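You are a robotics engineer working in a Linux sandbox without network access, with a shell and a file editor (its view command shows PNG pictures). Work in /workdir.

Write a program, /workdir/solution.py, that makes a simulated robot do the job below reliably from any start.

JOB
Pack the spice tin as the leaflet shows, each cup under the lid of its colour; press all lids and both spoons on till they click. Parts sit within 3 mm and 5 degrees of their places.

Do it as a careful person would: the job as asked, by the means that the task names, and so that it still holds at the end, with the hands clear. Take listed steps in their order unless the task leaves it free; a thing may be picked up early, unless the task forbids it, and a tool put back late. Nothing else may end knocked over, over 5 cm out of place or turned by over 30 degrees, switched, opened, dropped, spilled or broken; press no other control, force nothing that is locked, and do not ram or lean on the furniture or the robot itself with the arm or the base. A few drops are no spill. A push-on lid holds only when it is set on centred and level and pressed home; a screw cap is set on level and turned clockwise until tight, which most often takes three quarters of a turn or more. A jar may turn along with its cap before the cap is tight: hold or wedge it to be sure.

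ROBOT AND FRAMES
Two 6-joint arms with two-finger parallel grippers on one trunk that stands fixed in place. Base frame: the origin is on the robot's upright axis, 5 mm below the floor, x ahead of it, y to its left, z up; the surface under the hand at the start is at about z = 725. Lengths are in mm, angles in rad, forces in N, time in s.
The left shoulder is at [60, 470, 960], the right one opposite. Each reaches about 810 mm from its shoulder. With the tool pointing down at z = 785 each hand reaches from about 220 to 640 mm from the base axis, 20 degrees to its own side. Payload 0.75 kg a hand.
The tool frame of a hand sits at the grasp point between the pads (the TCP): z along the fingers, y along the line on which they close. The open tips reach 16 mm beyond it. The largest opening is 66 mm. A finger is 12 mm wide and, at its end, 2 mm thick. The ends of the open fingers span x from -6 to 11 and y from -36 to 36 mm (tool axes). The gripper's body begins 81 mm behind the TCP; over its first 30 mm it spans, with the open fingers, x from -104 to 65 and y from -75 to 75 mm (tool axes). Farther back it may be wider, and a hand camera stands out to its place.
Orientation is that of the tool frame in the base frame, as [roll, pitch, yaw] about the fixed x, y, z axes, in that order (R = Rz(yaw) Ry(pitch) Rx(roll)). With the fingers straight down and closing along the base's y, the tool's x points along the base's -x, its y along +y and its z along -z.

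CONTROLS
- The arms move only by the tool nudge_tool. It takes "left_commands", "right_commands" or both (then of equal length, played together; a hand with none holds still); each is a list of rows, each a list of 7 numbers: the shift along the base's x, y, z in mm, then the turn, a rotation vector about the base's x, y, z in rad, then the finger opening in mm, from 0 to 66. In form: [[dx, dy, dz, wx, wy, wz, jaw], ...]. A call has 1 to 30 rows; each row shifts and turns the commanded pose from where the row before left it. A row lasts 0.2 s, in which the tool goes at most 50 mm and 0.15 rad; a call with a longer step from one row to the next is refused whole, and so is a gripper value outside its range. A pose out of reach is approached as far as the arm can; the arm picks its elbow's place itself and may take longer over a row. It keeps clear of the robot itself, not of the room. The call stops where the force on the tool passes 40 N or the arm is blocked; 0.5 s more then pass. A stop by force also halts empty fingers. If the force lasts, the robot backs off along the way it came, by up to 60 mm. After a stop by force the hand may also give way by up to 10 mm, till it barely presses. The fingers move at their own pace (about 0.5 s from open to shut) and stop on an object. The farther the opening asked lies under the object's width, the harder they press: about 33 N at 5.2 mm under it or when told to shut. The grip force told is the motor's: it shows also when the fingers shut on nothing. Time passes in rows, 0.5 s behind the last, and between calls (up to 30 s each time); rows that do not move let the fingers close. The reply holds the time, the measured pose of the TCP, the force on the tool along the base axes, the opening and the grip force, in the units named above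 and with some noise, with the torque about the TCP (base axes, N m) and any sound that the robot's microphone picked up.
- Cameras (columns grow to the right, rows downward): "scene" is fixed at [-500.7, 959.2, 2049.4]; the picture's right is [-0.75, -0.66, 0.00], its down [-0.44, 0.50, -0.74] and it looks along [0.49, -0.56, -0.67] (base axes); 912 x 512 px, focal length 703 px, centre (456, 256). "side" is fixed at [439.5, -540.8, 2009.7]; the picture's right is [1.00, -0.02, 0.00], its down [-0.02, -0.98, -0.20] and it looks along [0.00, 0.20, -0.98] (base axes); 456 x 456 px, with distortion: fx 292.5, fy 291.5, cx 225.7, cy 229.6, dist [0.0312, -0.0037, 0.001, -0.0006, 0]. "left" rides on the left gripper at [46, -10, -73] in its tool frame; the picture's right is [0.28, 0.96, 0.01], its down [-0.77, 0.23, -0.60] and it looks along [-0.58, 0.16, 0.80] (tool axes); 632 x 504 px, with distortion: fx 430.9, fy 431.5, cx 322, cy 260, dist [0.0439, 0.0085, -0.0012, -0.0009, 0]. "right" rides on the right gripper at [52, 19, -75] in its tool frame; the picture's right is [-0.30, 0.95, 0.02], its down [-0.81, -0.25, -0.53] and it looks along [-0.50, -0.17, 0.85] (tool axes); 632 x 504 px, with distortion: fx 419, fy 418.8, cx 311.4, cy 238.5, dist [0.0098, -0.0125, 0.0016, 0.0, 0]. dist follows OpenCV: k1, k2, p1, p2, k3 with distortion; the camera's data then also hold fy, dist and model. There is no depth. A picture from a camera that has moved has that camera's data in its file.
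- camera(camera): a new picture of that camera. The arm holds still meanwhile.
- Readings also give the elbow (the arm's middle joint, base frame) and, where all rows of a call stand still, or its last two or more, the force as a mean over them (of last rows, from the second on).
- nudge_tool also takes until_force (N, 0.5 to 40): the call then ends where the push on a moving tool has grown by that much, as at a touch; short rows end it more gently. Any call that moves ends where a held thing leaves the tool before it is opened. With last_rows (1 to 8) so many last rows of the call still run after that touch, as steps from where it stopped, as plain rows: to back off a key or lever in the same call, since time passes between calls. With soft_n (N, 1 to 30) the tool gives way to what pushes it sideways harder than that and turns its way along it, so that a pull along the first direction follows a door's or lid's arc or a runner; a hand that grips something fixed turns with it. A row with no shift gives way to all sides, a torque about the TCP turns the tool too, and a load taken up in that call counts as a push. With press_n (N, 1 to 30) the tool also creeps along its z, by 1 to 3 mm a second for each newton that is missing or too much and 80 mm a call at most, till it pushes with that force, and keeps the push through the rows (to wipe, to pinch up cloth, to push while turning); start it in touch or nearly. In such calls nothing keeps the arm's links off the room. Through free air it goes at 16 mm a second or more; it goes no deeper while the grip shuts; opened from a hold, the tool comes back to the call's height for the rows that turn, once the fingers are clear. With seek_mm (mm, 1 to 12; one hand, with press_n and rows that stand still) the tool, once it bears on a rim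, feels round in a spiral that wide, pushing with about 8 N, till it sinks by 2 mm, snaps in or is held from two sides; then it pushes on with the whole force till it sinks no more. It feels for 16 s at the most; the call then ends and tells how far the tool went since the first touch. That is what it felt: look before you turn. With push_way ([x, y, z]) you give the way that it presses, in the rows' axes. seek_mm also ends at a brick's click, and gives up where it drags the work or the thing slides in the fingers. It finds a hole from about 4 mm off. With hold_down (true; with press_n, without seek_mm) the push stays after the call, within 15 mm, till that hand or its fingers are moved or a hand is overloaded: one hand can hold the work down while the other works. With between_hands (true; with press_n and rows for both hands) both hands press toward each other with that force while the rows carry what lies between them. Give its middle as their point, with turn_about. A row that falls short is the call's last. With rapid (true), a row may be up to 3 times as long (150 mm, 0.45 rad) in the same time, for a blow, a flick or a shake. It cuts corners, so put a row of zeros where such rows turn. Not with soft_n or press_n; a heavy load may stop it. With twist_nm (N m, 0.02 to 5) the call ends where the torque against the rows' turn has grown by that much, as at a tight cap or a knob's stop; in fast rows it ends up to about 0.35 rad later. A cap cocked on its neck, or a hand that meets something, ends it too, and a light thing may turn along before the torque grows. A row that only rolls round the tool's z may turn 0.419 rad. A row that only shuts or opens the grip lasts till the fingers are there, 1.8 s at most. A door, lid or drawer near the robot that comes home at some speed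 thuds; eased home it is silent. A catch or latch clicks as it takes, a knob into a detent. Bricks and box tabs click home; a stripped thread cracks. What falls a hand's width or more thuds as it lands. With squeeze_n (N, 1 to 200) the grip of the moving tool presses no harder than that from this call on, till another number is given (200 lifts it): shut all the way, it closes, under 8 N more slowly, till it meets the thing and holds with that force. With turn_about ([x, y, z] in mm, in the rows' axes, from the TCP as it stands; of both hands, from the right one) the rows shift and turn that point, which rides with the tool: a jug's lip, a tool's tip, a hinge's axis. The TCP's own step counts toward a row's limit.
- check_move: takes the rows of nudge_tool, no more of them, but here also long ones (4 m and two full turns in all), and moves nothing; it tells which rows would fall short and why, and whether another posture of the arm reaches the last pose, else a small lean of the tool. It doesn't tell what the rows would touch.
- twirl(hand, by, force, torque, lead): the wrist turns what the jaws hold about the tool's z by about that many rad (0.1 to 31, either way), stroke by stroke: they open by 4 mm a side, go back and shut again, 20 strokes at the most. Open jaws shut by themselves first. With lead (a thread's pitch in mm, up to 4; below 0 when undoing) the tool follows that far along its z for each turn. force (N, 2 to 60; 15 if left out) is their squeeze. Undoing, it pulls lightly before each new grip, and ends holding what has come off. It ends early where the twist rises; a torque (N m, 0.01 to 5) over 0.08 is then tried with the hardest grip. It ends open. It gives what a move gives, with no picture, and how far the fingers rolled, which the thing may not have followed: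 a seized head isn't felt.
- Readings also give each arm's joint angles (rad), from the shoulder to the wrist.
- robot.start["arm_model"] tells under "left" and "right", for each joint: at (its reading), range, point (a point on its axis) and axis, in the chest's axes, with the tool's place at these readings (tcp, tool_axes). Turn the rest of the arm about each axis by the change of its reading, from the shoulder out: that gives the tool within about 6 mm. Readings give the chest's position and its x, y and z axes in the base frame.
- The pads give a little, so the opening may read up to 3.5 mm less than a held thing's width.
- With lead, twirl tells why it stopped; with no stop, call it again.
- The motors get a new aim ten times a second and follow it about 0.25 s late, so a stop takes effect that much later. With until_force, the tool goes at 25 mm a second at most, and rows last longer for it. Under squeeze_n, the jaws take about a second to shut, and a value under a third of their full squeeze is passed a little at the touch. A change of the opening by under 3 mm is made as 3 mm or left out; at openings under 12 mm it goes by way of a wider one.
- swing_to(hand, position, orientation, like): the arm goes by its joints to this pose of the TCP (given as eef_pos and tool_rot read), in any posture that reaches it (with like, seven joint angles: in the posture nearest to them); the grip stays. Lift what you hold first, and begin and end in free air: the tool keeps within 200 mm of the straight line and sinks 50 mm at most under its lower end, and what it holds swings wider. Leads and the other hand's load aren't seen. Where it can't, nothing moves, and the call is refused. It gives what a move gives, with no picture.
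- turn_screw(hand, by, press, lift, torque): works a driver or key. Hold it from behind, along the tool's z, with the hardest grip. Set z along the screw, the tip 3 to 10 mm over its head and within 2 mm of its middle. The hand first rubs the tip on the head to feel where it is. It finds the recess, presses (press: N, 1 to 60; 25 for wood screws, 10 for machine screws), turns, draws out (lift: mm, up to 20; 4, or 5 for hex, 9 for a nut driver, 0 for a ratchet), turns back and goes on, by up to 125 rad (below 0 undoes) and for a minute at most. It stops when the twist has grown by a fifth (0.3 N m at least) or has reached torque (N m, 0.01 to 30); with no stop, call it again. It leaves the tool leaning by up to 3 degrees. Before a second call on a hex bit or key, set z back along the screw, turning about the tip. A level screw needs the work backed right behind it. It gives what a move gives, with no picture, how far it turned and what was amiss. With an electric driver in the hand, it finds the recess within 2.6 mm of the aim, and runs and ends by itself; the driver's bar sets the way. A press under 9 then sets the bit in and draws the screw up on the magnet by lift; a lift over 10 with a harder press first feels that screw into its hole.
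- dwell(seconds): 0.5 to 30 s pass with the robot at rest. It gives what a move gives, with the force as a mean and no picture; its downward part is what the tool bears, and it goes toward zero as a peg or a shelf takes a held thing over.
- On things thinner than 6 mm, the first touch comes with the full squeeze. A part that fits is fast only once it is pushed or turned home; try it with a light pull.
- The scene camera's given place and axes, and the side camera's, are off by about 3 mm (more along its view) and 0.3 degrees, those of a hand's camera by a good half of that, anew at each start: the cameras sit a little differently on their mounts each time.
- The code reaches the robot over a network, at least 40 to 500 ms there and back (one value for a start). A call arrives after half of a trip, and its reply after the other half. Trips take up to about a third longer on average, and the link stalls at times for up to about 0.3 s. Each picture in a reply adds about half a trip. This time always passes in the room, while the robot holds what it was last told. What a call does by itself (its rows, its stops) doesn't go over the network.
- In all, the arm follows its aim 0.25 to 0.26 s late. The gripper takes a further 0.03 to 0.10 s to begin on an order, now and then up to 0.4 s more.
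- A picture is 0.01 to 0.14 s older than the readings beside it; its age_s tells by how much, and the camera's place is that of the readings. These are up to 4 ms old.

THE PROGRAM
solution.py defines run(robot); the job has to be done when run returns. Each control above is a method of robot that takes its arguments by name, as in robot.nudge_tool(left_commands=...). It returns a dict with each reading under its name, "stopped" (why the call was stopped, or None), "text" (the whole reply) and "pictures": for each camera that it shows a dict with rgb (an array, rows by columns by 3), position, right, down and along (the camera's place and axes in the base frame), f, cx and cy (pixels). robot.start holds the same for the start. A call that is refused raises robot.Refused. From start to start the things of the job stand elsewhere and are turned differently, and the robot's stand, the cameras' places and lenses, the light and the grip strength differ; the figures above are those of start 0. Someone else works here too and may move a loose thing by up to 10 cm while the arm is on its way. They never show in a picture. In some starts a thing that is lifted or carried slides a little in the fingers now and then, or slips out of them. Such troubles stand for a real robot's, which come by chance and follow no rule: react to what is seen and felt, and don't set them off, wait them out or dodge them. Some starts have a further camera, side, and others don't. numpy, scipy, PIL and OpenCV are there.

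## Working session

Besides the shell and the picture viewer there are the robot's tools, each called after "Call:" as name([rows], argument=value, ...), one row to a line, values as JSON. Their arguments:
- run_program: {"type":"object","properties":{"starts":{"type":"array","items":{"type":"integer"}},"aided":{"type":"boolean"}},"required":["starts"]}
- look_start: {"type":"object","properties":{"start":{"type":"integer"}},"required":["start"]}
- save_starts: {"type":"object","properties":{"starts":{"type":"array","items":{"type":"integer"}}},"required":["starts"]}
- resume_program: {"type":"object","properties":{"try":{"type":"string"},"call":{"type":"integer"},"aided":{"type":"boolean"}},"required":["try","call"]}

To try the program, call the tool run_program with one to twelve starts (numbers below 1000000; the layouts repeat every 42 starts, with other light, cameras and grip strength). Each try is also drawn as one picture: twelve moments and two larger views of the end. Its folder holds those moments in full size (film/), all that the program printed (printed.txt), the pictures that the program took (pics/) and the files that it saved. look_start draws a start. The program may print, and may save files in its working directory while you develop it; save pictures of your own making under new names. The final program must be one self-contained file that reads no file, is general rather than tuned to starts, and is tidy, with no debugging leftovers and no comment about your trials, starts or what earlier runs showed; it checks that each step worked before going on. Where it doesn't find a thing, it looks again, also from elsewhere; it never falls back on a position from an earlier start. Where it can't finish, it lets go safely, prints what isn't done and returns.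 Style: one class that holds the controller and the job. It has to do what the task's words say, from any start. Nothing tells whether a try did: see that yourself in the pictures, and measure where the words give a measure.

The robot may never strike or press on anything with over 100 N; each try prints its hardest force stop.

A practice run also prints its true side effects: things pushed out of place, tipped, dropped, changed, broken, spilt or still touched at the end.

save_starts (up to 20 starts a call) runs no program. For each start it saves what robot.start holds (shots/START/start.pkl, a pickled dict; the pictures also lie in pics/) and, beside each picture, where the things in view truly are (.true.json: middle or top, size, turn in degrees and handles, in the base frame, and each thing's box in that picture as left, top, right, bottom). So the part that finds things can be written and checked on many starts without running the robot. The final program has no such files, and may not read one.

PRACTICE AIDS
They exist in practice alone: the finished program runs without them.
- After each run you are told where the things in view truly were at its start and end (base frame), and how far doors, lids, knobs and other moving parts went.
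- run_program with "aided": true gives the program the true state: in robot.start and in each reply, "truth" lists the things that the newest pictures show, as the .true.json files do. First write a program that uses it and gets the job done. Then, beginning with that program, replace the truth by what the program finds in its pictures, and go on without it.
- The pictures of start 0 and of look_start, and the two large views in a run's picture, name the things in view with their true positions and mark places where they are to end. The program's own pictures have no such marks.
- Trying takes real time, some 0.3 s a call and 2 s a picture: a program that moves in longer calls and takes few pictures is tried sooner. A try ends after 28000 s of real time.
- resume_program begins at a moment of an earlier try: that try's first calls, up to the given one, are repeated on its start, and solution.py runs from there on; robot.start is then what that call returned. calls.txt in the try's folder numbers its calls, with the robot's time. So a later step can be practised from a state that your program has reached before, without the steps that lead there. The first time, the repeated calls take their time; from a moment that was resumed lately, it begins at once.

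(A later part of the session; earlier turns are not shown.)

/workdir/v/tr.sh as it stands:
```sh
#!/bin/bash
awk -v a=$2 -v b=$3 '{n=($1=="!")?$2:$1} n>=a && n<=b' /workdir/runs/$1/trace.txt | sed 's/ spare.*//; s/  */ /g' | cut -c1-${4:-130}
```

Call:
run_program(starts=[19,24,10,27,15,28,0,16], aided=true)

```text
start 19: the program ran to its end; ended at 1274 s after 813 calls; force stops 2, the hardest at 40 N; side effects: none; picture: runs/046_start19/film.png
truly, at the start (base frame, mm): round spice tin middle [481.0, -20.0, 743.0], turned -82.0 degrees; salt cup middle [635.0, -303.0, 736.0], turned -81.0 degrees; turmeric cup middle [572.0, -261.0, 736.0], turned 98.0 degrees; mustard cup middle [554.0, -346.0, 736.0], turned -146.0 degrees; chilli cup middle [507.0, -222.0, 736.0], turned 176.0 degrees; cardamom cup middle [621.0, -213.0, 736.0], turned -174.0 degrees; masala cup middle [576.0, -160.0, 736.0], turned -49.0 degrees; cumin cup middle [505.0, -292.0, 736.0], turned -43.0 degrees; white cup lid middle [407.0, 360.0, 727.0], turned 1.0 degrees; yellow cup lid middle [354.0, 410.0, 727.0], turned -76.0 degrees; black cup lid middle [506.0, 438.0, 727.0], turned -31.0 degrees; red cup lid middle [375.0, 480.0, 727.0], turned 7.0 degrees; green cup lid middle [456.0, 493.0, 727.0], turned -130.0 degrees; orange cup lid middle [475.0, 364.0, 727.0], turned 13.0 degrees; brown cup lid middle [427.0, 421.0, 727.0], turned -179.0 degrees; glass tin lid middle [488.0, 204.0, 736.0], turned -161.0 degrees
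truly, at the end (base frame, mm): round spice tin middle [462.0, -22.0, 743.0], turned -82.0 degrees; salt cup middle [462.0, -22.0, 736.0], turned -50.0 degrees; turmeric cup middle [422.0, -63.0, 736.0], turned 128.0 degrees; mustard cup middle [477.0, -76.0, 736.0], turned -39.0 degrees; chilli cup middle [518.0, -38.0, 736.0], turned -168.0 degrees; cardamom cup middle [503.0, 18.0, 736.0], turned -175.0 degrees; masala cup middle [448.0, 33.0, 736.0], turned 13.0 degrees; cumin cup middle [407.0, -7.0, 736.0], turned -69.0 degrees; white cup lid middle [462.0, -22.0, 759.0], turned -88.0 degrees; yellow cup lid middle [422.0, -63.0, 759.0], turned 167.0 degrees; black cup lid middle [477.0, -76.0, 759.0], turned -29.0 degrees; red cup lid middle [518.0, -38.0, 759.0], turned -115.0 degrees; green cup lid middle [503.0, 18.0, 759.0], turned 125.0 degrees; orange cup lid middle [448.0, 33.0, 759.0], turned -17.0 degrees; brown cup lid middle [407.0, -7.0, 759.0], turned 92.0 degrees; glass tin lid middle [462.0, -22.0, 781.0], turned -136.0 degrees
66 survey size 1.033 [478.8 -22.9 714.5] [612, 646]
  seek 76 80 tin [ 5.5 -0.2  0.7]
109 wh r1/24 ; 138 ye r0/6 1.6; 167 bl r1/18 1.6; 196 re r3/48 1.7; 234 gr r2/48 2.0;   ! 244 {'stopped': 'stopped in row 9 (right hand): the held thing left the tool; the commanded pose is now the measured one'}

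 T 244 right arm was stopped: stopped in row 9 (right hand): the held thi
  seek 250 254 orange cup [3.3 0.9 3.4]
254 or r4/48 >; 283 or r4/48 2.0; 311 br r1/24 1.9; 354 wh l2/42 1.9; 
 T 398 yellow lid did not click

 T 402 yellow lid sits askew in the fingers
434 ye l3/48 2.8; 464 bl l12/60 1.5;   ! 483 {'stopped': 'stopped in row 4 (left hand): the force on the tool passed its limit at 40 N (the readings are from after the stop); the commanded pose is now the measured one'}

 T 483 left arm was stopped: stopped in row 4 (left hand): the force on t
  ! 498 {'left hand out of reach, approached as far as the arm can': 'row 1 (row 1: joint 2 at its end (1 is at the shoulder); short by 13.0 mm and 0.035 rad)'}
  ! 499 {'stopped': 'stopped in row 2 (left hand): the force on the tool passed its limit at 40 N (the readings are from after the stop); the commanded pose is now the measured one', 'left hand out of reach, 

 T 499 left arm was stopped: stopped in row 2 (left hand): the force on t
506 re l9/54 1.8; 551 gr l2/42 1.8; 581 or l1/24 1.7;   seek 592 596 tin [ 6.5 -0.8  1.8]
641 br l1/24 1.7; 641-684 tidy 1.8 1.5
719 gl l2/42 [ 0.  0. 50.]; 737 fi l10/31 >; 777 fi l3/36 ok; 812 se l3/30 ok; END 813 1273.6

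start 24: the program ran to its end; ended at 1280 s after 779 calls; force stops 0; side effects: none; picture: runs/046_start24/film.png
truly, at the start (base frame, mm): round spice tin middle [583.0, -83.0, 747.0], turned -75.0 degrees; salt cup middle [439.0, -353.0, 740.0], turned 172.0 degrees; turmeric cup middle [477.0, -247.0, 740.0], turned 134.0 degrees; mustard cup middle [545.0, -232.0, 740.0], turned -101.0 degrees; chilli cup middle [515.0, -384.0, 740.0], turned -73.0 degrees; cardamom cup middle [585.0, -347.0, 740.0], turned 23.0 degrees; masala cup middle [619.0, -257.0, 740.0], turned -109.0 degrees; cumin cup middle [514.0, -320.0, 740.0], turned -3.0 degrees; white cup lid middle [642.0, 414.0, 732.0], turned -99.0 degrees; yellow cup lid middle [535.0, 369.0, 732.0], turned 144.0 degrees; black cup lid middle [628.0, 285.0, 732.0], turned -96.0 degrees; red cup lid middle [597.0, 342.0, 732.0], turned 59.0 degrees; green cup lid middle [580.0, 420.0, 732.0], turned 62.0 degrees; orange cup lid middle [554.0, 290.0, 732.0], turned -90.0 degrees; brown cup lid middle [672.0, 354.0, 732.0], turned -100.0 degrees; glass tin lid middle [585.0, 159.0, 740.0], turned 50.0 degrees
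truly, at the end (base frame, mm): round spice tin middle [462.0, -29.0, 747.0], turned -84.0 degrees; salt cup middle [462.0, -29.0, 740.0], turned -159.0 degrees; turmeric cup middle [423.0, -64.0, 740.0], turned 176.0 degrees; mustard cup middle [473.0, -79.0, 740.0], turned -30.0 degrees; chilli cup middle [511.0, -45.0, 740.0], turned -43.0 degrees; cardamom cup middle [500.0, 6.0, 740.0], turned 53.0 degrees; masala cup middle [451.0, 21.0, 740.0], turned -37.0 degrees; cumin cup middle [413.0, -12.0, 740.0], turned -33.0 degrees; white cup lid middle [462.0, -29.0, 761.0], turned -146.0 degrees; yellow cup lid middle [423.0, -64.0, 761.0], turned 50.0 degrees; black cup lid middle [473.0, -79.0, 761.0], turned -130.0 degrees; red cup lid middle [511.0, -45.0, 761.0], turned 59.0 degrees; green cup lid middle [500.0, 6.0, 761.0], turned 18.0 degrees; orange cup lid middle [451.0, 21.0, 761.0], turned -120.0 degrees; brown cup lid middle [413.0, -12.0, 761.0], turned -132.0 degrees; glass tin lid middle [462.0, -29.0, 781.0], turned 41.0 degrees
66 survey size 0.931 [580.1 -88.8 717.2] [644, 763]

 T 74 fingers did not get down to the tin
  seek 84 88 tin [ 7.8 -4.5 -0.1]
  seek 98 102 tin [ 1.7 -7.2  0.2]
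131 wh r0/24 ; 139 ye r0/0 >; 
 T 139 fingers did not get down to the yellow cup
  seek 142 146 yellow cup [ -3.1 -29.5   0.2]
146 ye r0/0 >; 
 T 146 yellow cup was moved
175 ye r0/0 2.2;   ! 185 {'stopped': 'stopped in row 7 (right hand): the held thing left the tool; the commanded pose is now the measured one'}

 T 185 right arm was stopped: stopped in row 7 (right hand): the held thi
  seek 191 195 black cup [-3.2 -0.1  4.2]
195 bl r1/18 >; 228 bl r1/18 2.2; 257 re r2/42 2.2; 285 gr r2/42 1.6; 311 or r2/42 3.5; 339 br r1/24 3.7; 370 wh l2/42 2.7; 400 ye l3/48 4.3; 428 bl l11/54 3.0; 457 re l7/54 2.5; 490 gr l3/42 2.4; 
 T 532 orange lid did not click
555 or l1/24 2.5; 585 br l2/36 2.6; 585-666 tidy 1.3 1.7
706 gl l2/48 [ 0.  0. 44.]; 741 fi l4/42 ok; 778 se l4/36 ok; END 779 1279.7

start 10: the program ran to its end; ended at 1720 s after 1077 calls; force stops 0; side effects: none; picture: runs/046_start10/film.png
truly, at the start (base frame, mm): round spice tin middle [505.0, 59.0, 741.0], turned -108.0 degrees; salt cup middle [512.0, -107.0, 734.0], turned 173.0 degrees; turmeric cup middle [447.0, -213.0, 734.0], turned 117.0 degrees; mustard cup middle [597.0, -203.0, 734.0], turned -14.0 degrees; chilli cup middle [539.0, -247.0, 734.0], turned -166.0 degrees; cardamom cup middle [538.0, -164.0, 734.0], turned 69.0 degrees; masala cup middle [604.0, -136.0, 734.0], turned 46.0 degrees; cumin cup middle [450.0, -146.0, 734.0], turned 60.0 degrees; white cup lid middle [493.0, 446.0, 726.0], turned 19.0 degrees; yellow cup lid middle [444.0, 511.0, 726.0], turned 140.0 degrees; black cup lid middle [593.0, 505.0, 726.0], turned 115.0 degrees; red cup lid middle [523.0, 496.0, 726.0], turned 155.0 degrees; green cup lid middle [564.0, 423.0, 726.0], turned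 36.0 degrees; orange cup lid middle [488.0, 557.0, 726.0], turned -168.0 degrees; brown cup lid middle [552.0, 547.0, 726.0], turned -124.0 degrees; glass tin lid middle [536.0, 291.0, 734.0], turned -144.0 degrees
truly, at the end (base frame, mm): round spice tin middle [451.0, 100.0, 741.0], turned -109.0 degrees; salt cup middle [450.0, 100.0, 734.0], turned -141.0 degrees; turmeric cup middle [399.0, 100.0, 734.0], turned -122.0 degrees; mustard cup middle [426.0, 54.0, 734.0], turned 20.0 degrees; chilli cup middle [478.0, 55.0, 734.0], turned -125.0 degrees; cardamom cup middle [504.0, 100.0, 734.0], turned -169.0 degrees; masala cup middle [478.0, 145.0, 734.0], turned 47.0 degrees; cumin cup middle [425.0, 146.0, 734.0], turned 106.0 degrees; white cup lid middle [450.0, 100.0, 755.0], turned -28.0 degrees; yellow cup lid middle [399.0, 100.0, 755.0], turned 95.0 degrees; black cup lid middle [426.0, 54.0, 755.0], turned 70.0 degrees; red cup lid middle [478.0, 55.0, 755.0], turned 125.0 degrees; green cup lid middle [504.0, 100.0, 755.0], turned -3.0 degrees; orange cup lid middle [478.0, 145.0, 755.0], turned 132.0 degrees; brown cup lid middle [425.0, 146.0, 755.0], turned 176.0 degrees; glass tin lid middle [451.0, 100.0, 775.0], turned -180.0 degrees
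66 survey size 0.941 [502.4  59.2 713.3] [689, 603]
  seek 77 81 tin [ 1.  -3.   0.6]
100 wh r5/18 >; 135 wh l1/18 ; 154 ye r5/18 >; 187 ye l1/24 1.4; 217 bl r2/42 3.1; 229 re r5/12 >; 
 T 229 fingers missed the red cup
  seek 232 236 red cup [-53.6  29.7   0. ]
236 re r5/12 >; 
 T 236 red cup was moved
254 re r5/12 >; 289 re l1/30 3.4; 308 gr r5/18 >; 346 gr l1/24 3.5; 365 or r6/42 >; 404 or l1/18 3.5; 423 br r5/18 >; 461 br l1/24 2.6; 
 T 503 white lid did not click

 T 507 tin is not where it was
529 wh l1/0 4.1; 560 ye l1/0 3.2; 595 bl l1/6 3.2; 
 T 639 red lid did not click
662 re l1/18 3.2; 698 gr l1/12 3.2; 730 or l1/0 3.3; 759 br l1/0 3.2; 759-868 tidy 1.7 2.9
900 gl l0/0 [ 0.  0. 44.]; 918 fi l7/21 >; 954 fi l2/0 ok; 
 T 1003 second spoon did not click
1003 se l5/12 >; 
 T 1032 fingers did not get down to the second spoon

 T 1032 second spoon did not click
1032 se l4/18 >; 1076 se l4/18 ok; END 1077 1719.8

start 27: the program ran to its end; ended at 926 s after 496 calls; force stops 0; side effects: none; picture: runs/046_start27/film.png
truly, at the start (base frame, mm): round spice tin middle [510.0, -111.0, 745.0], turned -175.0 degrees; salt cup middle [589.0, -425.0, 739.0], turned -111.0 degrees; turmeric cup middle [582.0, -261.0, 739.0], turned -107.0 degrees; mustard cup middle [576.0, -332.0, 739.0], turned -54.0 degrees; chilli cup middle [638.0, -293.0, 739.0], turned -122.0 degrees; cardamom cup middle [517.0, -282.0, 739.0], turned -62.0 degrees; masala cup middle [514.0, -374.0, 739.0], turned -163.0 degrees; cumin cup middle [637.0, -379.0, 739.0], turned -73.0 degrees; white cup lid middle [564.0, 404.0, 730.0], turned -66.0 degrees; yellow cup lid middle [515.0, 270.0, 730.0], turned 50.0 degrees; black cup lid middle [610.0, 345.0,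 730.0], turned 147.0 degrees; red cup lid middle [479.0, 386.0, 730.0], turned 52.0 degrees; green cup lid middle [475.0, 324.0, 730.0], turned -76.0 degrees; orange cup lid middle [543.0, 337.0, 730.0], turned 128.0 degrees; brown cup lid middle [590.0, 285.0, 730.0], turned -163.0 degrees; glass tin lid middle [590.0, 153.0, 738.0], turned 169.0 degrees
truly, at the end (base frame, mm): round spice tin middle [471.0, -81.0, 745.0], turned -177.0 degrees; salt cup middle [471.0, -81.0, 738.0], turned -65.0 degrees; turmeric cup middle [425.0, -106.0, 738.0], turned -93.0 degrees; mustard cup middle [469.0, -134.0, 738.0], turned 21.0 degrees; chilli cup middle [516.0, -109.0, 738.0], turned -153.0 degrees; cardamom cup middle [519.0, -58.0, 738.0], turned -50.0 degrees; masala cup middle [472.0, -29.0, 738.0], turned -89.0 degrees; cumin cup middle [427.0, -54.0, 738.0], turned -115.0 degrees; white cup lid middle [471.0, -81.0, 760.0], turned -114.0 degrees; yellow cup lid middle [425.0, -106.0, 760.0], turned 33.0 degrees; black cup lid middle [417.0, 101.0, 727.0], turned 118.0 degrees; red cup lid middle [479.0, 386.0, 730.0], turned 52.0 degrees; green cup lid middle [475.0, 324.0, 730.0], turned -76.0 degrees; orange cup lid middle [543.0, 337.0, 730.0], turned 128.0 degrees; brown cup lid middle [591.0, 285.0, 730.0], turned -163.0 degrees; glass tin lid middle [590.0, 153.0, 738.0], turned 169.0 degrees
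66 survey size 0.951 [ 515.3 -105.3  714.5] [583, 733]
  seek 76 80 tin [ 5.2 -5.4 -0.1]
109 wh r0/12 ; 142 ye r0/12 1.8; 175 bl r0/6 2.3; 204 re r1/36 2.3; 233 gr r1/36 1.9; 266 or r1/36 2.4; 300 br r1/24 2.2; 319 wh l7/6 >; 360 wh r2/42 3.0; 379 ye l7/6 >; 411 ye r2/42 2.2; 430 bl l7/12 >; 442 bl r2/42 >; 
 T 442 fingers missed the black lid
  seek 445 450 black lid [  47.9 -166.6   39.6]
450 bl r2/42 >; 
 T 450 black lid was moved
462 bl r1/0 >; 
 T 462 fingers missed the black lid
473 bl r1/0 >; 
 T 473 fingers missed the black lid
484 bl r1/0 >; 
 T 484 fingers missed the black lid
495 bl r1/0 >; 
 T 495 fingers missed the black lid
Stopped because the fingers missed the black lid. Not packed: black lid, red lid, green lid, orange lid, brown lid, glass lid, first spoon, second spoon.
END 496 925.7

start 15: the program ran to its end; ended at 1280 s after 647 calls; force stops 0; side effects: none; picture: runs/046_start15/film.png
truly, at the start (base frame, mm): round spice tin middle [435.0, -67.0, 749.0], turned -85.0 degrees; salt cup middle [339.0, -286.0, 741.0], turned -164.0 degrees; turmeric cup middle [481.0, -259.0, 741.0], turned -42.0 degrees; mustard cup middle [419.0, -334.0, 741.0], turned -164.0 degrees; chilli cup middle [411.0, -236.0, 741.0], turned 134.0 degrees; cardamom cup middle [498.0, -333.0, 741.0], turned 41.0 degrees; masala cup middle [434.0, -414.0, 741.0], turned 71.0 degrees; cumin cup middle [348.0, -382.0, 741.0], turned 118.0 degrees; white cup lid middle [421.0, 373.0, 733.0], turned -90.0 degrees; yellow cup lid middle [301.0, 442.0, 733.0], turned 80.0 degrees; black cup lid middle [260.0, 364.0, 733.0], turned -14.0 degrees; red cup lid middle [389.0, 313.0, 733.0], turned 138.0 degrees; green cup lid middle [313.0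, 314.0, 733.0], turned -13.0 degrees; orange cup lid middle [342.0, 373.0, 733.0], turned -110.0 degrees; brown cup lid middle [370.0, 432.0, 733.0], turned 155.0 degrees; glass tin lid middle [376.0, 147.0, 741.0], turned -102.0 degrees
truly, at the end (base frame, mm): round spice tin middle [361.0, -56.0, 749.0], turned -86.0 degrees; salt cup middle [361.0, -55.0, 742.0], turned -134.0 degrees; turmeric cup middle [306.0, -39.0, 742.0], turned -86.0 degrees; mustard cup middle [321.0, -96.0, 742.0], turned -120.0 degrees; chilli cup middle [375.0, -114.0, 742.0], turned -137.0 degrees; cardamom cup middle [416.0, -74.0, 742.0], turned 11.0 degrees; masala cup middle [403.0, -17.0, 742.0], turned 160.0 degrees; cumin cup middle [348.0, -1.0, 742.0], turned -152.0 degrees; white cup lid middle [361.0, -55.0, 765.0], turned 179.0 degrees; yellow cup lid middle [306.0, -39.0, 765.0], turned -50.0 degrees; black cup lid middle [321.0, -96.0, 765.0], turned 45.0 degrees; red cup lid middle [375.0, -114.0, 765.0], turned 166.0 degrees; green cup lid middle [416.0, -74.0, 765.0], turned 33.0 degrees; orange cup lid middle [403.0, -17.0, 765.0], turned 139.0 degrees; brown cup lid middle [348.0, -1.0, 765.0], turned 97.0 degrees; glass tin lid middle [361.0, -56.0, 787.0], turned 163.0 degrees
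66 survey size 1.044 [440.7 -67.  719.6] [554, 658]
  seek 76 80 tin [10.2 -2.5  0.2]
109 wh r0/0 ; 138 ye r0/0 2.2; 167 bl r0/12 2.2; 196 re r0/12 2.2; 225 gr r0/6 2.2; 259 or r0/18 0.9; 298 br r1/12 0.8; 336 wh l1/30 1.5; 372 ye l1/12 2.0; 404 bl l2/36 2.0; 436 re l4/48 2.0; 469 gr l3/48 2.1; 500 or l1/24 2.1; 527 br l0/6 2.1; 527-549 tidy 2.0 1.6
579 gl l1/30 [ 0.  0. 50.]; 612 fi l3/12 ok; 646 se r5/24 ok; END 647 1279.4

start 28: the program ran to its end; ended at 1624 s after 846 calls; force stops 1, the hardest at 40 N; side effects: none; picture: runs/046_start28/film.png
truly, at the start (base frame, mm): round spice tin middle [487.0, -20.0, 740.0], turned 38.0 degrees; salt cup middle [512.0, -232.0, 733.0], turned -66.0 degrees; turmeric cup middle [628.0, -199.0, 733.0], turned -35.0 degrees; mustard cup middle [563.0, -187.0, 733.0], turned 92.0 degrees; chilli cup middle [662.0, -269.0, 733.0], turned 56.0 degrees; cardamom cup middle [614.0, -327.0, 733.0], turned 90.0 degrees; masala cup middle [585.0, -255.0, 733.0], turned 43.0 degrees; cumin cup middle [535.0, -329.0, 733.0], turned 70.0 degrees; white cup lid middle [514.0, 425.0, 724.0], turned 68.0 degrees; yellow cup lid middle [386.0, 320.0, 724.0], turned 146.0 degrees; black cup lid middle [363.0, 406.0, 724.0], turned 180.0 degrees; red cup lid middle [397.0, 479.0, 724.0], turned -96.0 degrees; green cup lid middle [471.0, 480.0, 724.0], turned -76.0 degrees; orange cup lid middle [435.0, 414.0, 724.0], turned 67.0 degrees; brown cup lid middle [483.0, 365.0, 724.0], turned 180.0 degrees; glass tin lid middle [488.0, 223.0, 733.0], turned 59.0 degrees
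truly, at the end (base frame, mm): round spice tin middle [476.0, -61.0, 740.0], turned 38.0 degrees; salt cup middle [477.0, -62.0, 733.0], turned -52.0 degrees; turmeric cup middle [435.0, -101.0, 733.0], turned -26.0 degrees; mustard cup middle [492.0, -116.0, 733.0], turned 166.0 degrees; chilli cup middle [531.0, -76.0, 733.0], turned 41.0 degrees; cardamom cup middle [517.0, -22.0, 733.0], turned 120.0 degrees; masala cup middle [464.0, -7.0, 733.0], turned 118.0 degrees; cumin cup middle [423.0, -45.0, 733.0], turned 40.0 degrees; white cup lid middle [477.0, -62.0, 756.0], turned 84.0 degrees; yellow cup lid middle [435.0, -101.0, 756.0], turned 171.0 degrees; black cup lid middle [492.0, -116.0, 756.0], turned 120.0 degrees; red cup lid middle [531.0, -76.0, 756.0], turned -125.0 degrees; green cup lid middle [517.0, -22.0, 756.0], turned 179.0 degrees; orange cup lid middle [464.0, -7.0, 756.0], turned 95.0 degrees; brown cup lid middle [423.0, -45.0, 756.0], turned 105.0 degrees; glass tin lid middle [476.0, -61.0, 778.0], turned 44.0 degrees
66 survey size 1.028 [491.9 -16.1 713. ] [626, 650]
  seek 76 80 tin [ 2.1  5.3 -0.2]
109 wh r1/24 ; 138 ye r3/36 3.4; 171 bl r1/24 3.5; 200 re r2/48 3.4; 229 gr r2/48 3.6; 267 or r3/42 3.5; 296 br r1/18 3.6; 331 wh l5/54 2.2;   ! 375 {'stopped': 'stopped in row 2 (left hand): the force on the tool passed its limit at 40 N (the readings are from after the stop); the commanded pose is now the measured one'}

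 T 375 left arm was stopped: stopped in row 2 (left hand): the force on t

 T 375 yellow lid did not click
404 ye l6/54 2.1; 422 bl l8/6 >;   seek 433 437 tin [-3.7  6.5  0.9]
472 bl r2/36 2.4; 491 re l8/6 >; 520 re r3/48 2.2; 557 gr l5/54 2.2; 592 or l2/36 1.9; 626 br l2/36 2.2; 626-631 tidy 2.2 1.3
650 gl l9/0 >; 680 gl l5/54 [ 0.  0. 49.]; 698 fi l10/0 >; 734 fi l6/48 ok; 755 se l13/45 >; 
 T 805 second spoon did not click
805 se l4/48 >; 845 se l6/48 ok; END 846 1624.3

start 0: the program ran to its end; ended at 1364 s after 913 calls; force stops 0; side effects: none; picture: runs/046_start0/film.png
truly, at the start (base frame, mm): round spice tin middle [425.0, -130.0, 754.0], turned 1.0 degrees; salt cup middle [438.0, -470.0, 747.0], turned -66.0 degrees; turmeric cup middle [562.0, -338.0, 747.0], turned -172.0 degrees; mustard cup middle [493.0, -369.0, 747.0], turned -179.0 degrees; chilli cup middle [495.0, -303.0, 747.0], turned 42.0 degrees; cardamom cup middle [529.0, -441.0, 747.0], turned 22.0 degrees; masala cup middle [423.0, -315.0, 747.0], turned -122.0 degrees; cumin cup middle [397.0, -383.0, 747.0], turned 148.0 degrees; white cup lid middle [498.0, 296.0, 739.0], turned 113.0 degrees; yellow cup lid middle [579.0, 277.0, 739.0], turned -145.0 degrees; black cup lid middle [527.0, 230.0, 739.0], turned -134.0 degrees; red cup lid middle [433.0, 237.0, 739.0], turned 148.0 degrees; green cup lid middle [554.0, 338.0, 739.0], turned -153.0 degrees; orange cup lid middle [441.0, 376.0, 739.0], turned -38.0 degrees; brown cup lid middle [437.0, 307.0, 739.0], turned 89.0 degrees; glass tin lid middle [479.0, 94.0, 747.0], turned -168.0 degrees
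truly, at the end (base frame, mm): round spice tin middle [474.0, -144.0, 754.0], turned 1.0 degrees; salt cup middle [473.0, -143.0, 747.0], turned -20.0 degrees; turmeric cup middle [448.0, -192.0, 747.0], turned -128.0 degrees; mustard cup middle [504.0, -189.0, 747.0], turned -75.0 degrees; chilli cup middle [530.0, -141.0, 747.0], turned 43.0 degrees; cardamom cup middle [501.0, -95.0, 747.0], turned 97.0 degrees; masala cup middle [445.0, -97.0, 747.0], turned -30.0 degrees; cumin cup middle [419.0, -144.0, 747.0], turned 146.0 degrees; white cup lid middle [473.0, -143.0, 769.0], turned 60.0 degrees; yellow cup lid middle [448.0, -192.0, 769.0], turned 139.0 degrees; black cup lid middle [504.0, -189.0, 769.0], turned 166.0 degrees; red cup lid middle [530.0, -141.0, 769.0], turned 88.0 degrees; green cup lid middle [501.0, -95.0, 769.0], turned 149.0 degrees; orange cup lid middle [445.0, -97.0, 769.0], turned -95.0 degrees; brown cup lid middle [419.0, -144.0, 769.0], turned 43.0 degrees; glass tin lid middle [474.0, -144.0, 791.0], turned -117.0 degrees
66 survey size 1.000 [ 431.8 -127.9  726.7] [505, 703]
100 wh r0/0 ; 129 ye r0/0 1.0; 
 T 142 tin is not where it was
162 bl r0/12 1.1; 199 re r1/18 1.1; 227 gr r1/24 1.0; 256 or r0/12 1.4;   seek 259 263 brown cup [ 47.9 -39.7  -0.1]
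263 br r0/12 >; 
 T 263 brown cup was moved
292 br r0/12 1.3; 311 wh l5/18 >;   seek 322 326 tin [-3.   6.2  0. ]
361 wh r1/0 1.7; 380 ye l5/18 >; 407 ye r1/0 1.9; 426 bl l5/18 >; 
 T 472 black lid did not click
508 bl r1/0 4.8; 527 re l5/18 >; 560 re r1/18 6.1; 579 gr l5/18 >; 589 gr r1/18 >; 
 T 589 fingers did not get down to the green lid
616 gr r1/18 4.7; 635 or l5/18 >; 669 or r1/0 4.6; 688 br l5/18 >; 
 T 724 brown lid did not click
748 br r1/0 3.9; 748-787 tidy 2.8 1.5
821 gl r27/66 [ 0.  0. 48.]; 857 fi r4/36 ok; 876 se l8/0 >; 912 se r3/30 ok; END 913 1363.7

start 16: the program ran to its end; ended at 1239 s after 768 calls; force stops 0; side effects: none; picture: runs/046_start16/film.png
truly, at the start (base frame, mm): round spice tin middle [492.0, -122.0, 753.0], turned 173.0 degrees; salt cup middle [414.0, -355.0, 746.0], turned 79.0 degrees; turmeric cup middle [457.0, -414.0, 746.0], turned 4.0 degrees; mustard cup middle [345.0, -297.0, 746.0], turned 47.0 degrees; chilli cup middle [506.0, -329.0, 746.0], turned -167.0 degrees; cardamom cup middle [342.0, -387.0, 746.0], turned 133.0 degrees; masala cup middle [398.0, -445.0, 746.0], turned -105.0 degrees; cumin cup middle [443.0, -282.0, 746.0], turned 121.0 degrees; white cup lid middle [621.0, 283.0, 738.0], turned -158.0 degrees; yellow cup lid middle [576.0, 230.0, 738.0], turned -169.0 degrees; black cup lid middle [528.0, 352.0, 738.0], turned 28.0 degrees; red cup lid middle [484.0, 304.0, 738.0], turned 30.0 degrees; green cup lid middle [552.0, 296.0, 738.0], turned -50.0 degrees; orange cup lid middle [469.0, 239.0, 738.0], turned 82.0 degrees; brown cup lid middle [589.0, 345.0, 738.0], turned 100.0 degrees; glass tin lid middle [542.0, 83.0, 746.0], turned 173.0 degrees
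truly, at the end (base frame, mm): round spice tin middle [387.0, -93.0, 753.0], turned 175.0 degrees; salt cup middle [388.0, -94.0, 746.0], turned 109.0 degrees; turmeric cup middle [335.0, -108.0, 746.0], turned 5.0 degrees; mustard cup middle [375.0, -147.0, 746.0], turned 93.0 degrees; chilli cup middle [427.0, -131.0, 746.0], turned 134.0 degrees; cardamom cup middle [441.0, -80.0, 746.0], turned 133.0 degrees; masala cup middle [400.0, -41.0, 746.0], turned -31.0 degrees; cumin cup middle [350.0, -56.0, 746.0], turned -133.0 degrees; white cup lid middle [388.0, -94.0, 768.0], turned 159.0 degrees; yellow cup lid middle [335.0, -108.0, 768.0], turned 147.0 degrees; black cup lid middle [375.0, -147.0, 768.0], turned -61.0 degrees; red cup lid middle [427.0, -131.0, 768.0], turned -58.0 degrees; green cup lid middle [441.0, -80.0, 768.0], turned -129.0 degrees; orange cup lid middle [400.0, -41.0, 768.0], turned 49.0 degrees; brown cup lid middle [350.0, -56.0, 768.0], turned 50.0 degrees; glass tin lid middle [387.0, -93.0, 789.0], turned -165.0 degrees
66 survey size 0.975 [ 484.9 -127.5  723.5] [545, 733]
  seek 76 80 tin [ 7.1 -3.9 -0. ]
  seek 90 94 tin [ 6.2 -1.3  0.8]
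123 wh r0/0 ; 152 ye r0/0 1.4; 191 bl r0/12 2.1; 220 re r1/6 2.2; 249 gr r0/6 3.2; 278 or r0/6 3.2; 307 br r0/12 3.2; 343 wh l3/48 2.4; 371 ye l3/42 2.3; 389 bl l5/0 >;   seek 393 398 black lid [ 0.2 -0.3  0.8]
431 bl r1/12 1.8; 450 re l5/0 >; 484 re r1/12 1.9; 522 gr l4/48 2.1; 560 or l2/30 2.2; 592 br l1/30 2.4; 592-637 tidy 1.6 1.6
672 gl l3/48 [ 0.  0. 47.]; 721 fi l5/36 ok; 767 se l5/48 ok; END 768 1239.3
```

```bash
cd /workdir; for r in "24 585 666" "10 759 868" "0 748 787" "16 592 637" "19 641 684"; do set -- $r; echo == $1; bash v/tr.sh 046_start$1 $2 $3 150 | grep "SEE" | sed 's/SEE \[[^]]*\]//; s/ti ti//; s/wh ye bl re gr or br/all/'; done; bash v/tr.sh 046_start10 764 782 110 | grep -v SEE
```

```text
== 24
 590  head 223.1  all [0.9 3.1 1.5 1.7 1.8 2.1 1.9]
 593  head 223.1  all [0.9 3. 1.3 1.6 1.8 2.2 2. ]
 610  head 222.6  all [0.9 0.9 1.8 1.3 1.6 2.1 2.3]
 613  head 222.5  wh ye bl gr or br [0.7 0.7 1.1 1.2 1.2 1.8 2.3]
 630  head 222.0  all [1. 1.1 2.2 0.9 1.2 2.1 1. ]
 633  head 222.0  wh bl re gr [0.9 1.1 2.2 0.9 1. 2.1 1. ]
 647  head 221.7  all [1. 1.4 0.5 0.6 0.8 2.1 0.7]
 651  head 221.8  wh bl re gr or br [0.7 1.3 1.6 0.4 0.3 1.3 1.2]
 666  head 221.6  all [1.3 1.7 0.4 0.9 1.3 1.3 0.7]
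== 10
 763  head 178.6  all [1.7 0.8 0.8 2.1 1.5 2.2 1.4]
 766  head 178.5  wh ye gr or br [1.8 0.9 0.7 2.2 1.7 2.2 1. ]
 781  head 179.1  all [1.9 0.5 1.2 1.7 2. 0.1 1.1]
 784  head 179.2  wh bl re gr or [1.8 0.4 1.1 2. 2.1 0.3 1. ]
 800  head 179.7  all [2.5 0.9 0.6 1. 1.4 0.4 1.1]
 803  head 179.7  all [2.7 0.7 0.6 1.1 1.5 0.6 0.9]
 816  head 179.7  all [0.3 0.8 0.8 0.9 1.7 0.5 1.3]
 819  head 179.8  wh bl re gr or [0.2 0.8 0.2 1.4 1.3 0.4 1.2]
 833  head 178.8  all [1.8 1.2 1. 3.5 0.9 0.8 1.8]
 836  head 178.8  wh bl re gr or [1.8 1.2 0.9 3.7 0.9 1. 1.8]
 853  head 179.0  all [1.8 0.8 2.7 0.5 0.9 0.5 1.4]
 856  head 179.1  all [1.9 1.1 2.9 0.7 0.6 0.5 1.3]
== 0
 752  head 241.4  all [1.1 2.7 1.4 1.4 1.1 0.2 1.4]
 755  head 241.5  wh ye bl re gr br [0.9 2.9 1.3 1.3 1.2 0.2 1.1]
 769  head 241.2  all [1.2 0.9 1.6 1.6 0.8 0.4 3.2]
 772  head 241.2  wh ye re gr or br [1.1 1.3 1.6 1.6 0.9 0.3 3. ]
 787  head 241.4  all [1.1 1. 1.4 1.5 1. 0.1 1.3]
== 16
 597  head 194.4  all [1.5 3.3 2.1 1.3 2.2 2.5 0.9]
 600  head 194.5  all [1.1 2.7 1.5 1.2 2. 2.3 0.9]
 617  head 194.1  all [0.9 1. 1.6 1.1 1.3 1.8 0.8]
 620  head 194.1  wh re gr or [1. 1. 1.7 0.8 1.4 1.6 0.8]
 637  head 194.4 ti wh ye re gr or [1.1 0.7 1.5 0.9 1.6 0.9 0.8]
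== 19
 646  head 223.9  wh ye re gr or br [2. 1.5 2.4 1.2 1.5 1.1 1.1]
 649  head 224.0  wh ye bl re gr br [1.7 1.6 2.2 1.3 1. 1. 0.7]
 664  head 224.1  wh ye re gr or br [1.9 1.5 0.5 1.6 1.3 0.7 0.4]
 667  head 224.1  all [1.5 1.2 1.4 1.4 1. 0.5 0.3]
 684  head 224.2  wh ye re gr or br [1.4 1.3 1.4 1.5 1.5 0.8 0.7]
764 1265.8 l goal [475.7 148.1 840.2] miss [-0.1 3.5 -1.4] [0.5 2. 0.1] F [-0.8 0.8 4.4] w 65.9
767 1269.1 l goal [481.2 142.7 791. ] miss [-0.3 -1.6 -1.3] [-2.7 -1.2 -2.7] F [-0.5 0.3 4.9] w 24.4
768 1270.5 l goal [481.2 142.7 786. ] miss [0.7 0.6 1.4] [0.5 0.5 0.2] F [ 4.3 -2.3 5. ] w 24.4
770 1273.7 l goal [481.2 142.7 772.6] miss [0.1 0.3 1.2] [-0.4 -0.2 -1.7] F [ 3.9 -2.2 5.5] w 24.4
 771 GUIDE [-0.3 -0.3 0.3] to [0] calls 4
773 1277.7 l goal [479.5 144.2 771.7] miss [ 1.3 -0.3 -1.5] [1.1 1.1 0.4] F [ 18.1 -14.7 -8.8] w 10.7
774 1278.9 l goal [479.5 144.2 771.7] miss [ 0.3 0.5 -1.3] [1.3 1.4 0.4] F [ 20. -13.7 -6.4] w 10.7
775 1280.0 l goal [479.5 144.2 771.7] miss [-0.2 0.5 -1.3] [1.8 2. 0.2] F [ 19.3 -14.2 -6.6] w 10.7
777 1283.3 l goal [479.5 144.4 811. ] miss [-2.7 2.2 -2.1] [ 5.3 5.9 -0.6] F [-0.2 0.4 -8.8] w 25.5
778 1286.0 l goal [344.2 122.3 888.3] miss [0.6 0.1 0.7] [ 0.3 0.8 -3.2] F [ 10.2 -13.7 -2.5] w 65.9
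780 1289.3 l goal [391. 192.1 888.3] miss [ 0.4 -0.6 -0.1] [ 0.5 -3.9 -0.4] F [13.9 -8.8 -2.6] w 65.9
782 1292.0 l goal [489.6 112.9 838.8] miss [-0.8 1.8 -0.5] [0.3 5. 1. ] F [-2.3 0.9 4.8] w 65.9
```

```bash
cd /workdir && f() { bash v/tr.sh 046_start$1 $2 $3 130 | grep -v SEE | sed 's/ \[[^]]*\] F/ F/; s/ [0-9.]* \([lr]\) goal/ \1/'; echo; }; f 10 823 830; f 10 840 850; f 0 759 766; f 0 452 476 | cut -c1-80; f 10 484 504 | cut -c1-80
```

```text
824 l [502.9 100.4 771.2] miss [ 0.7 -0.4 0.3] F [ 12.1 -10.3 5.2] w 24.8
 824 GUIDE [ 0.7 -0.5 0.3] to [0] calls 4
826 l [504.4 100.8 773.5] miss [-1.7 0.5 -1.6] F [ 2. -1.4 -9. ] w 10.7
827 l [504.4 100.8 773.5] miss [ 0.3 0.3 -0.6] F [ 12.7 -10.6 -7.8] w 10.7
829 l [504.7 101.2 812.9] miss [-1. 0.8 -2. ] F [ 0.1 1.1 -8.8] w 26.6
830 l [345.2 122.3 888.3] miss [-0.9 0.2 1.6] F [ 10.7 -14.1 -2. ] w 65.9

840 l [473.9 53.9 774.2] miss [ 1.1 -1. 1.2] F [ 3.7 -3. 5.3] w 23.7
841 l [473.9 53.9 771.2] miss [ 0.3 -0.2 0.9] F [ 4.6 -4.1 5.5] w 23.7
 841 GUIDE [ 0.3 -0.2 0.9] to [0] calls 4
843 l [476.8 56.2 773.9] miss [-1.7 -0.1 -1.6] F [-1.9 1.8 -8.2] w 10.7
844 l [476.8 56.2 773.9] miss [-0.3 0.9 -1.6] F [ 0.6 -1. -9.8] w 10.7
845 l [476.8 56.2 773.9] miss [-0.3 0.9 -1.6] F [ 1.4 -1.3 -8.7] w 10.7
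846 l [476.8 56.2 773.9] miss [-0.4 0.9 -1.6] F [ 1.1 -1.1 -8.6] w 10.7
847 l [476.8 56.2 773.9] miss [-0. 0.6 -0.4] F [-1.8 1.9 -8.7] w 10.7
849 l [478.3 55.6 816. ] miss [-0.6 0.4 -1. ] F [ 0.9 -0.1 -8.8] w 26.6
850 l [345.5 122. 888.3] miss [ 1.8 -0.6 -0.6] F [ 10.2 -14. -3.2] w 65.9

759 r [ 455.1 -186.3 789.7] miss [0.6 1. 0.3] F [-12.5 -8.3 3.9] w 25.4
760 r [ 455.1 -186.3 786.7] miss [1. 1.2 0.4] F [3. 2.6 6.2] w 25.4
 760 GUIDE [1.1 1.3 0.4] to [0] calls 4
762 r [ 456.4 -188.5 788.6] miss [ 0.1 1.1 -1.9] F [11.8 9.5 -8.6] w 11.3
763 r [ 456.4 -188.5 788.6] miss [ 0.5 0.4 -0.6] F [13.9 10.2 -8.1] w 11.3
765 r [ 457.2 -187.7 828.2] miss [ 0.3 0. -1.2] F [-0.8 -0.4 -7.9] w 27.3
766 r [ 388.2 -151.1 901.7] miss [0.2 0.7 2.5] F [ 9.5 7.6 -2.7] w 65.9

452 r [ 507.6 -190.2 799. ] miss [-1.3 -1.1 -0.2] F [-9.7 -7.9 3.7] w 11.3
453 r [ 507.7 -190.1 796.5] miss [-1.5 -1. 0. ] F [-14. -9.1 2.7] w 11.3
454 r [ 507.7 -190.1 794. ] miss [0.2 0.2 0.2] F [-12.5 -8.3 2.9] w 11.3
 455 GUIDE [1.1 0.5 2.3] to [2] calls 4
 456 GUIDE [1.7 1.5 4.5] to [1.] calls 1
 456 PRESS0 F [-5.8 -0.2 6.3]
 457 PRESS F [-0.1 -0.2 8. ] 11.3 None
 458 PRESS F [ 9.8 -0.2 9.5] 11.3 None
 459 PRESS F [17.6 -0. 13.2] 11.3 None
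 460 PRESS F [12.2 -0.1 13.3] 11.3 None
 461 PRESS F [16.3 -0.3 13.8] 11.3 None
 462 PRESS F [11.3 -0.4 16.3] 11.3 None
 463 PRESS F [13.2 -0.2 16.2] 11.3 None
 464 PRESS F [ 9.2 -1.4 17.9] 11.3 None
 465 PRESS F [-3.7 -0.2 19.9] 11.3 None
 466 PRESS F [ 6.5 -0.9 22.5] 11.3 None
 467 PRESS F [15.8 0.5 25.8] 11.3 None
 468 PRESS F [13.8 0.3 28.4] 11.3 None
 469 PRESS F [12.7 -0.6 29.9] 11.3 None
 470 PRESS F [16.8 0.6 31.4] 11.3 None
 471 PRESS F [12.9 -0.5 32.4] 11.3 None
 472 PRESS F [-10.7 1.2 8.1] 11.3 None
 472 TROUBLE put the black lid did not click
473 r [ 509.1 -189. 831.1] miss [ 0.7 1.6 -0.2] F [-1.6 0. -7.9] w 11.3
 474 HOLD black lid w 11.3 [0.1 0. 0.1] [ 3.3 -14.7 0.1]
475 r [ 537.2 -230.3 831. ] miss [ 1.1 0.7 -1.6] F [-19. -8.9 1.1] w 11.3
 476 HOLD black lid w 11.3 [-0.3 -0.1 0.2] [ 3.4 -11.7 0.1]

 484 GUIDE [-0. 1.1 2.4] to [2] calls 3
485 l [448.5 104.7 786.4] miss [-0.6 -0.3 -1. ] F [ 3.7 -3.5 3.7] w 10.7
486 l [448.2 103.8 783.1] miss [ 1.7 -0.9 0.7] F [0.2 0.7 4.5] w 10.7
487 l [448.1 104. 780.7] miss [-0.2 0. -0.4] F [ 15.7 -14.1 -6.4] w 10.7
488 l [448.1 104. 778.2] miss [-0.8 0.1 -0. ] F [-4.8 3.8 5. ] w 10.7
489 l [448.1 104.1 776.2] miss [-0.8 0.4 0.9] F [-12.5 10.8 4.3] w 10.7
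 489 GUIDE [-0.8 0.4 2.9] to [2] calls 4
 490 GUIDE [ 1.2 -0.2 4.4] to [1.] calls 1
 490 PRESS0 F [-18.2 -0.2 7.8]
 491 PRESS F [2.6 1. 8.7] 10.7 None
 492 PRESS F [16.1 0.6 13.8] 10.7 None
 493 PRESS F [-13.2 -0.7 13.3] 10.7 None
 494 PRESS F [-3.1 -1. 16.8] 10.7 None
 495 PRESS F [ 0.2 -0.2 18.8] 10.7 None
 496 PRESS F [ 9.1 1. 20.1] 10.7 None
 497 PRESS F [ 1.5 0.9 22.6] 10.7 None
 498 PRESS F [-3. -0. 24.4] 10.7 None
 499 PRESS F [-5.6 0.8 27.4] 10.7 None
 500 PRESS F [ 4.7 0.3 28.8] 10.7 None
 501 PRESS F [-0.5 1.3 31.5] 10.7 None
 502 PRESS F [-3.4 -0.3 32.7] 10.7 None
 503 PRESS F [ 7. -0.7 11.5] 10.7 None
 503 TROUBLE put the white lid did not click
504 l [448.6 103.5 815.8] miss [-1.3 1.6 -2.7] F [-0.3 1. -7.6] w 10.7
```

```bash
cd /workdir && cat > dev/a_press.py <<'E'
import re,sys,glob,numpy as np
np.set_printoptions(precision=1,suppress=True,linewidth=200)
V=lambda s:np.array(s.split(),float)
R=[]
for f in sorted(sum([glob.glob('/workdir/runs/%s_*/trace.txt'%r) for r in sys.argv[1:]],[])):
    name='';cur=None
    for l in open(f):
        if 'TRANSFER' in l: name=l.split('TRANSFER')[1].strip()
        if 'PRESS' in l:
            a=re.findall(r'\[([^\]]*)\]',l);p,F=V(a[0]),V(a[1])
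            if 'PRESS0' in l: cur=dict(run=f.split('/')[-2][9:],n=l.split()[0],name=name,P=[],F=[],snap=None);R.append(cur)
            if cur['snap'] is None: cur['P'].append(p);cur['F'].append(F)
            if 'snap' in l: cur['snap']=F[2]
L=[r for r in R if 'lid' in r['name'] and 'glass' not in r['name']]
print(len(L),'lids; z0 of good',np.sort([r['P'][0][2] for r in L if r['snap']]))
print('lat0 of good',np.sort([np.hypot(*r['P'][0][:2]) for r in L if r['snap']]))
print('lat end of good',np.sort([np.hypot(*r['P'][-1][:2]) for r in L if r['snap']]))
print('F',np.sort([max(f[2] for f in r['F']) for r in R if r['snap']]).round())
for r in R:
    if not r['snap']: print(r['run'],r['n'],r['name'],r['P'][0],r['P'][len(r['P'])//2],r['P'][-2],r['F'][-2])
E
python dev/a_press.py 046; bash v/tr.sh 046_start19 478 500 120 | sed 's/ \[[^]]*\] F \[/ F [/; s/ [0-9.]* \([lr]\) goal/ \1/' | grep -v "PRESS F"
```

```text
58 lids; z0 of good [0.1 0.3 0.7 0.7 0.8 0.8 0.9 0.9 1.  1.  1.1 1.1 1.2 1.2 1.2 1.3 1.3 1.4 1.5 1.5 1.5 1.5 1.6 1.6 1.7 1.7 1.7 1.8 1.8 1.9 1.9 1.9 2.  2.  2.  2.3 2.4 2.5 2.5 2.6 2.6 2.7 2.9 2.9 3.2 3.2 3.3 3.6 3.9
 4.  4.2]
lat0 of good [0.1 0.1 0.1 0.2 0.2 0.3 0.3 0.3 0.4 0.4 0.4 0.4 0.4 0.4 0.5 0.5 0.5 0.5 0.5 0.5 0.6 0.6 0.6 0.6 0.6 0.6 0.6 0.7 0.7 0.7 0.7 0.7 0.7 0.8 0.8 0.9 0.9 0.9 1.  1.  1.  1.1 1.1 1.1 1.2 1.3 1.4 1.4 1.5
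 1.6 1.7]
lat end of good [0.1 0.1 0.2 0.2 0.2 0.3 0.3 0.4 0.5 0.5 0.5 0.6 0.6 0.7 0.7 0.7 0.7 0.9 0.9 0.9 0.9 1.  1.2 1.3 1.3 1.5 1.6 1.6 1.7 1.9 1.9 1.9 2.  2.1 2.1 2.1 2.2 2.5 2.5 2.9 2.9 3.1 3.2 3.3 3.3 3.7 3.9 4.  5.
 5.5 6.7]
F [ 8.  9. 10. 12. 12. 13. 13. 13. 13. 13. 13. 14. 14. 14. 14. 15. 15. 15. 15. 15. 16. 16. 16. 16. 16. 16. 17. 17. 17. 17. 17. 17. 17. 18. 18. 18. 18. 18. 18. 19. 19. 19. 19. 19. 19. 19. 20. 20. 20.
 20. 20. 20. 20. 20. 20. 21. 21. 21. 22. 22. 22. 22. 23. 23. 23. 23. 24. 25. 25. 27. 28. 28.]
0 456 black lid [1.7 1.5 4.5] [1.9 1.4 2. ] [2.5 1.4 1.7] [12.9 -0.5 32.4]
0 709 brown lid [1.1 0.5 4.8] [0.6 0.7 0.7] [-0.1 -0.4 -0. ] [10.7  0.1 36.9]
10 490 white lid [ 1.2 -0.2  4.4] [0.8 0.4 3.4] [-0.4  0.4  2.4] [-3.4 -0.3 32.7]
10 626 red lid [ 0.4 -0.6  3.5] [ 1.  -0.9  0.6] [ 1.5 -1.1  0.4] [15.  -0.8 33. ]
10 983 second spoon [ 1.1  0.2 12.7] [ 6.7 -5.5 38.1] [ 4.2 -3.3 49.7] [21.  -2.1 -4.6]
19 379 yellow lid [ 0.8 -0.7  2.1] [ 2.7 -4.2  0.3] [ 3.2 -4.2  0.5] [23.9  1.2 -3. ]
24 513 orange lid [ 1.1 -1.4  4.5] [ 2.2 -1.7  0.8] [ 2.5 -3.3  1. ] [19.9 -0.3 24.1]
28 364 yellow lid [-0.  -0.2  3.2] [0.  0.1 1.5] [-0.3  0.9  0.9] [ 1.2 -0.1 27.8]
28 785 second spoon [ 0.8  1.7 14. ] [ 5.   3.4 41.1] [ 4.   1.1 48.2] [21.2 -1.3 -6.2]
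 478 HOLD red lid w 11.7 [-0.1 -0. -0.4] [ -7.9 -82.5 4.2]
 478 SEE [461.8 -24.6 713.5] head 224.6 ti re [0.6 1.3 1. 1.1 1. 1. 1.2]
479 l [510.2 -37.2 814.8] miss [ 0.2 1.7 -1.1] F [-23.7 27.1 1.5] w 11.7
480 l [511.2 -37.5 793.1] miss [-0.5 -0.4 -0.2] F [-20.3 24.8 5.2] w 11.7
 480 GUIDE [-0.8 -0.2 15.9] to [16.1] calls 1
481 l [513.7 -38.4 790.1] miss [-0.5 -1. -0.8] F [-25.5 26.9 3.7] w 11.7
482 l [513.6 -38.4 787.6] miss [ 0.8 -0.5 1.6] F [-12.9 13.2 -1.6] w 11.7
 ! 483 {'stopped': 'stopped in row 4 (left hand): the force on the tool passed its limit at 40 N (the readings are from 
483 l [513.6 -38.3 785.1] miss [ 0.8 -1.2 2.2] F [ 14.9 -17.8 0. ] w 11.7
 483 TROUBLE put the left arm was stopped: stopped in row 4 (left hand): the force on the tool passed its limit at 40 N 
484 l [511.7 -36.6 822.4] miss [-0.6 0.4 -2.5] F [ 23.7 -28.3 -6.1] w 11.7
 485 HOLD red lid w 11.7 [-0. -0. 0.1] [ 1.5 -5. -0.7]
486 l [522.4 52.7 822.1] miss [ 0.5 0.5 -1.2] F [ 19.6 -19.3 -5.7] w 11.7
 487 HOLD red lid w 11.7 [-0.1 0. 0.1] [ 1.8 1. -0.9]
 487 SEE [462. -24.8 712.9] head 224.6 ti re [0.6 1.3 1. 1. 1. 1. 1.2]
488 l [510.2 -37.3 814.5] miss [-1.5 2.1 -5.2] F [-23.1 27.2 1.1] w 11.7
489 l [511.4 -37.8 792.7] miss [-0.3 0.2 -0.9] F [-22.5 25.5 3.2] w 11.7
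 489 GUIDE [-0.4 0.3 15.2] to [16.1] calls 1
490 l [513.5 -38.2 789.7] miss [ 1.3 -0.6 2.1] F [ 3.2 -5.5 3.2] w 11.7
491 l [513.5 -38.2 787.2] miss [ 0.9 -0.3 1.3] F [ 20.4 -22.8 -7.9] w 11.7
492 l [513.4 -38.1 784.7] miss [-0.4 0.6 -3.5] F [ 26.9 -28.8 -6.8] w 11.7
 492 GUIDE [-0.3 0.5 0.5] to [2] calls 3
493 l [513.4 -38.1 777.6] miss [1. 0.3 1.6] F [-9.8 12. 5.9] w 11.7
 493 GUIDE [1.1 0.3 2.6] to [1.] calls 1
 493 PRESS0 F [-15.5 0.7 5.9]
 ! 498 {'left hand out of reach, approached as far as the arm can': 'row 1 (row 1: joint 2 at its end (1 is at the shoul
 ! 499 {'stopped': 'stopped in row 2 (left hand): the force on the tool passed its limit at 40 N (the readings are from 
 499 TROUBLE _press the left arm was stopped: stopped in row 2 (left hand): the force on the tool passed its limit at 40
500 l [514.6 -38.5 776.2] miss [-1. 0.7 2.8] F [-23.3 27.3 2. ] w 12.0
```

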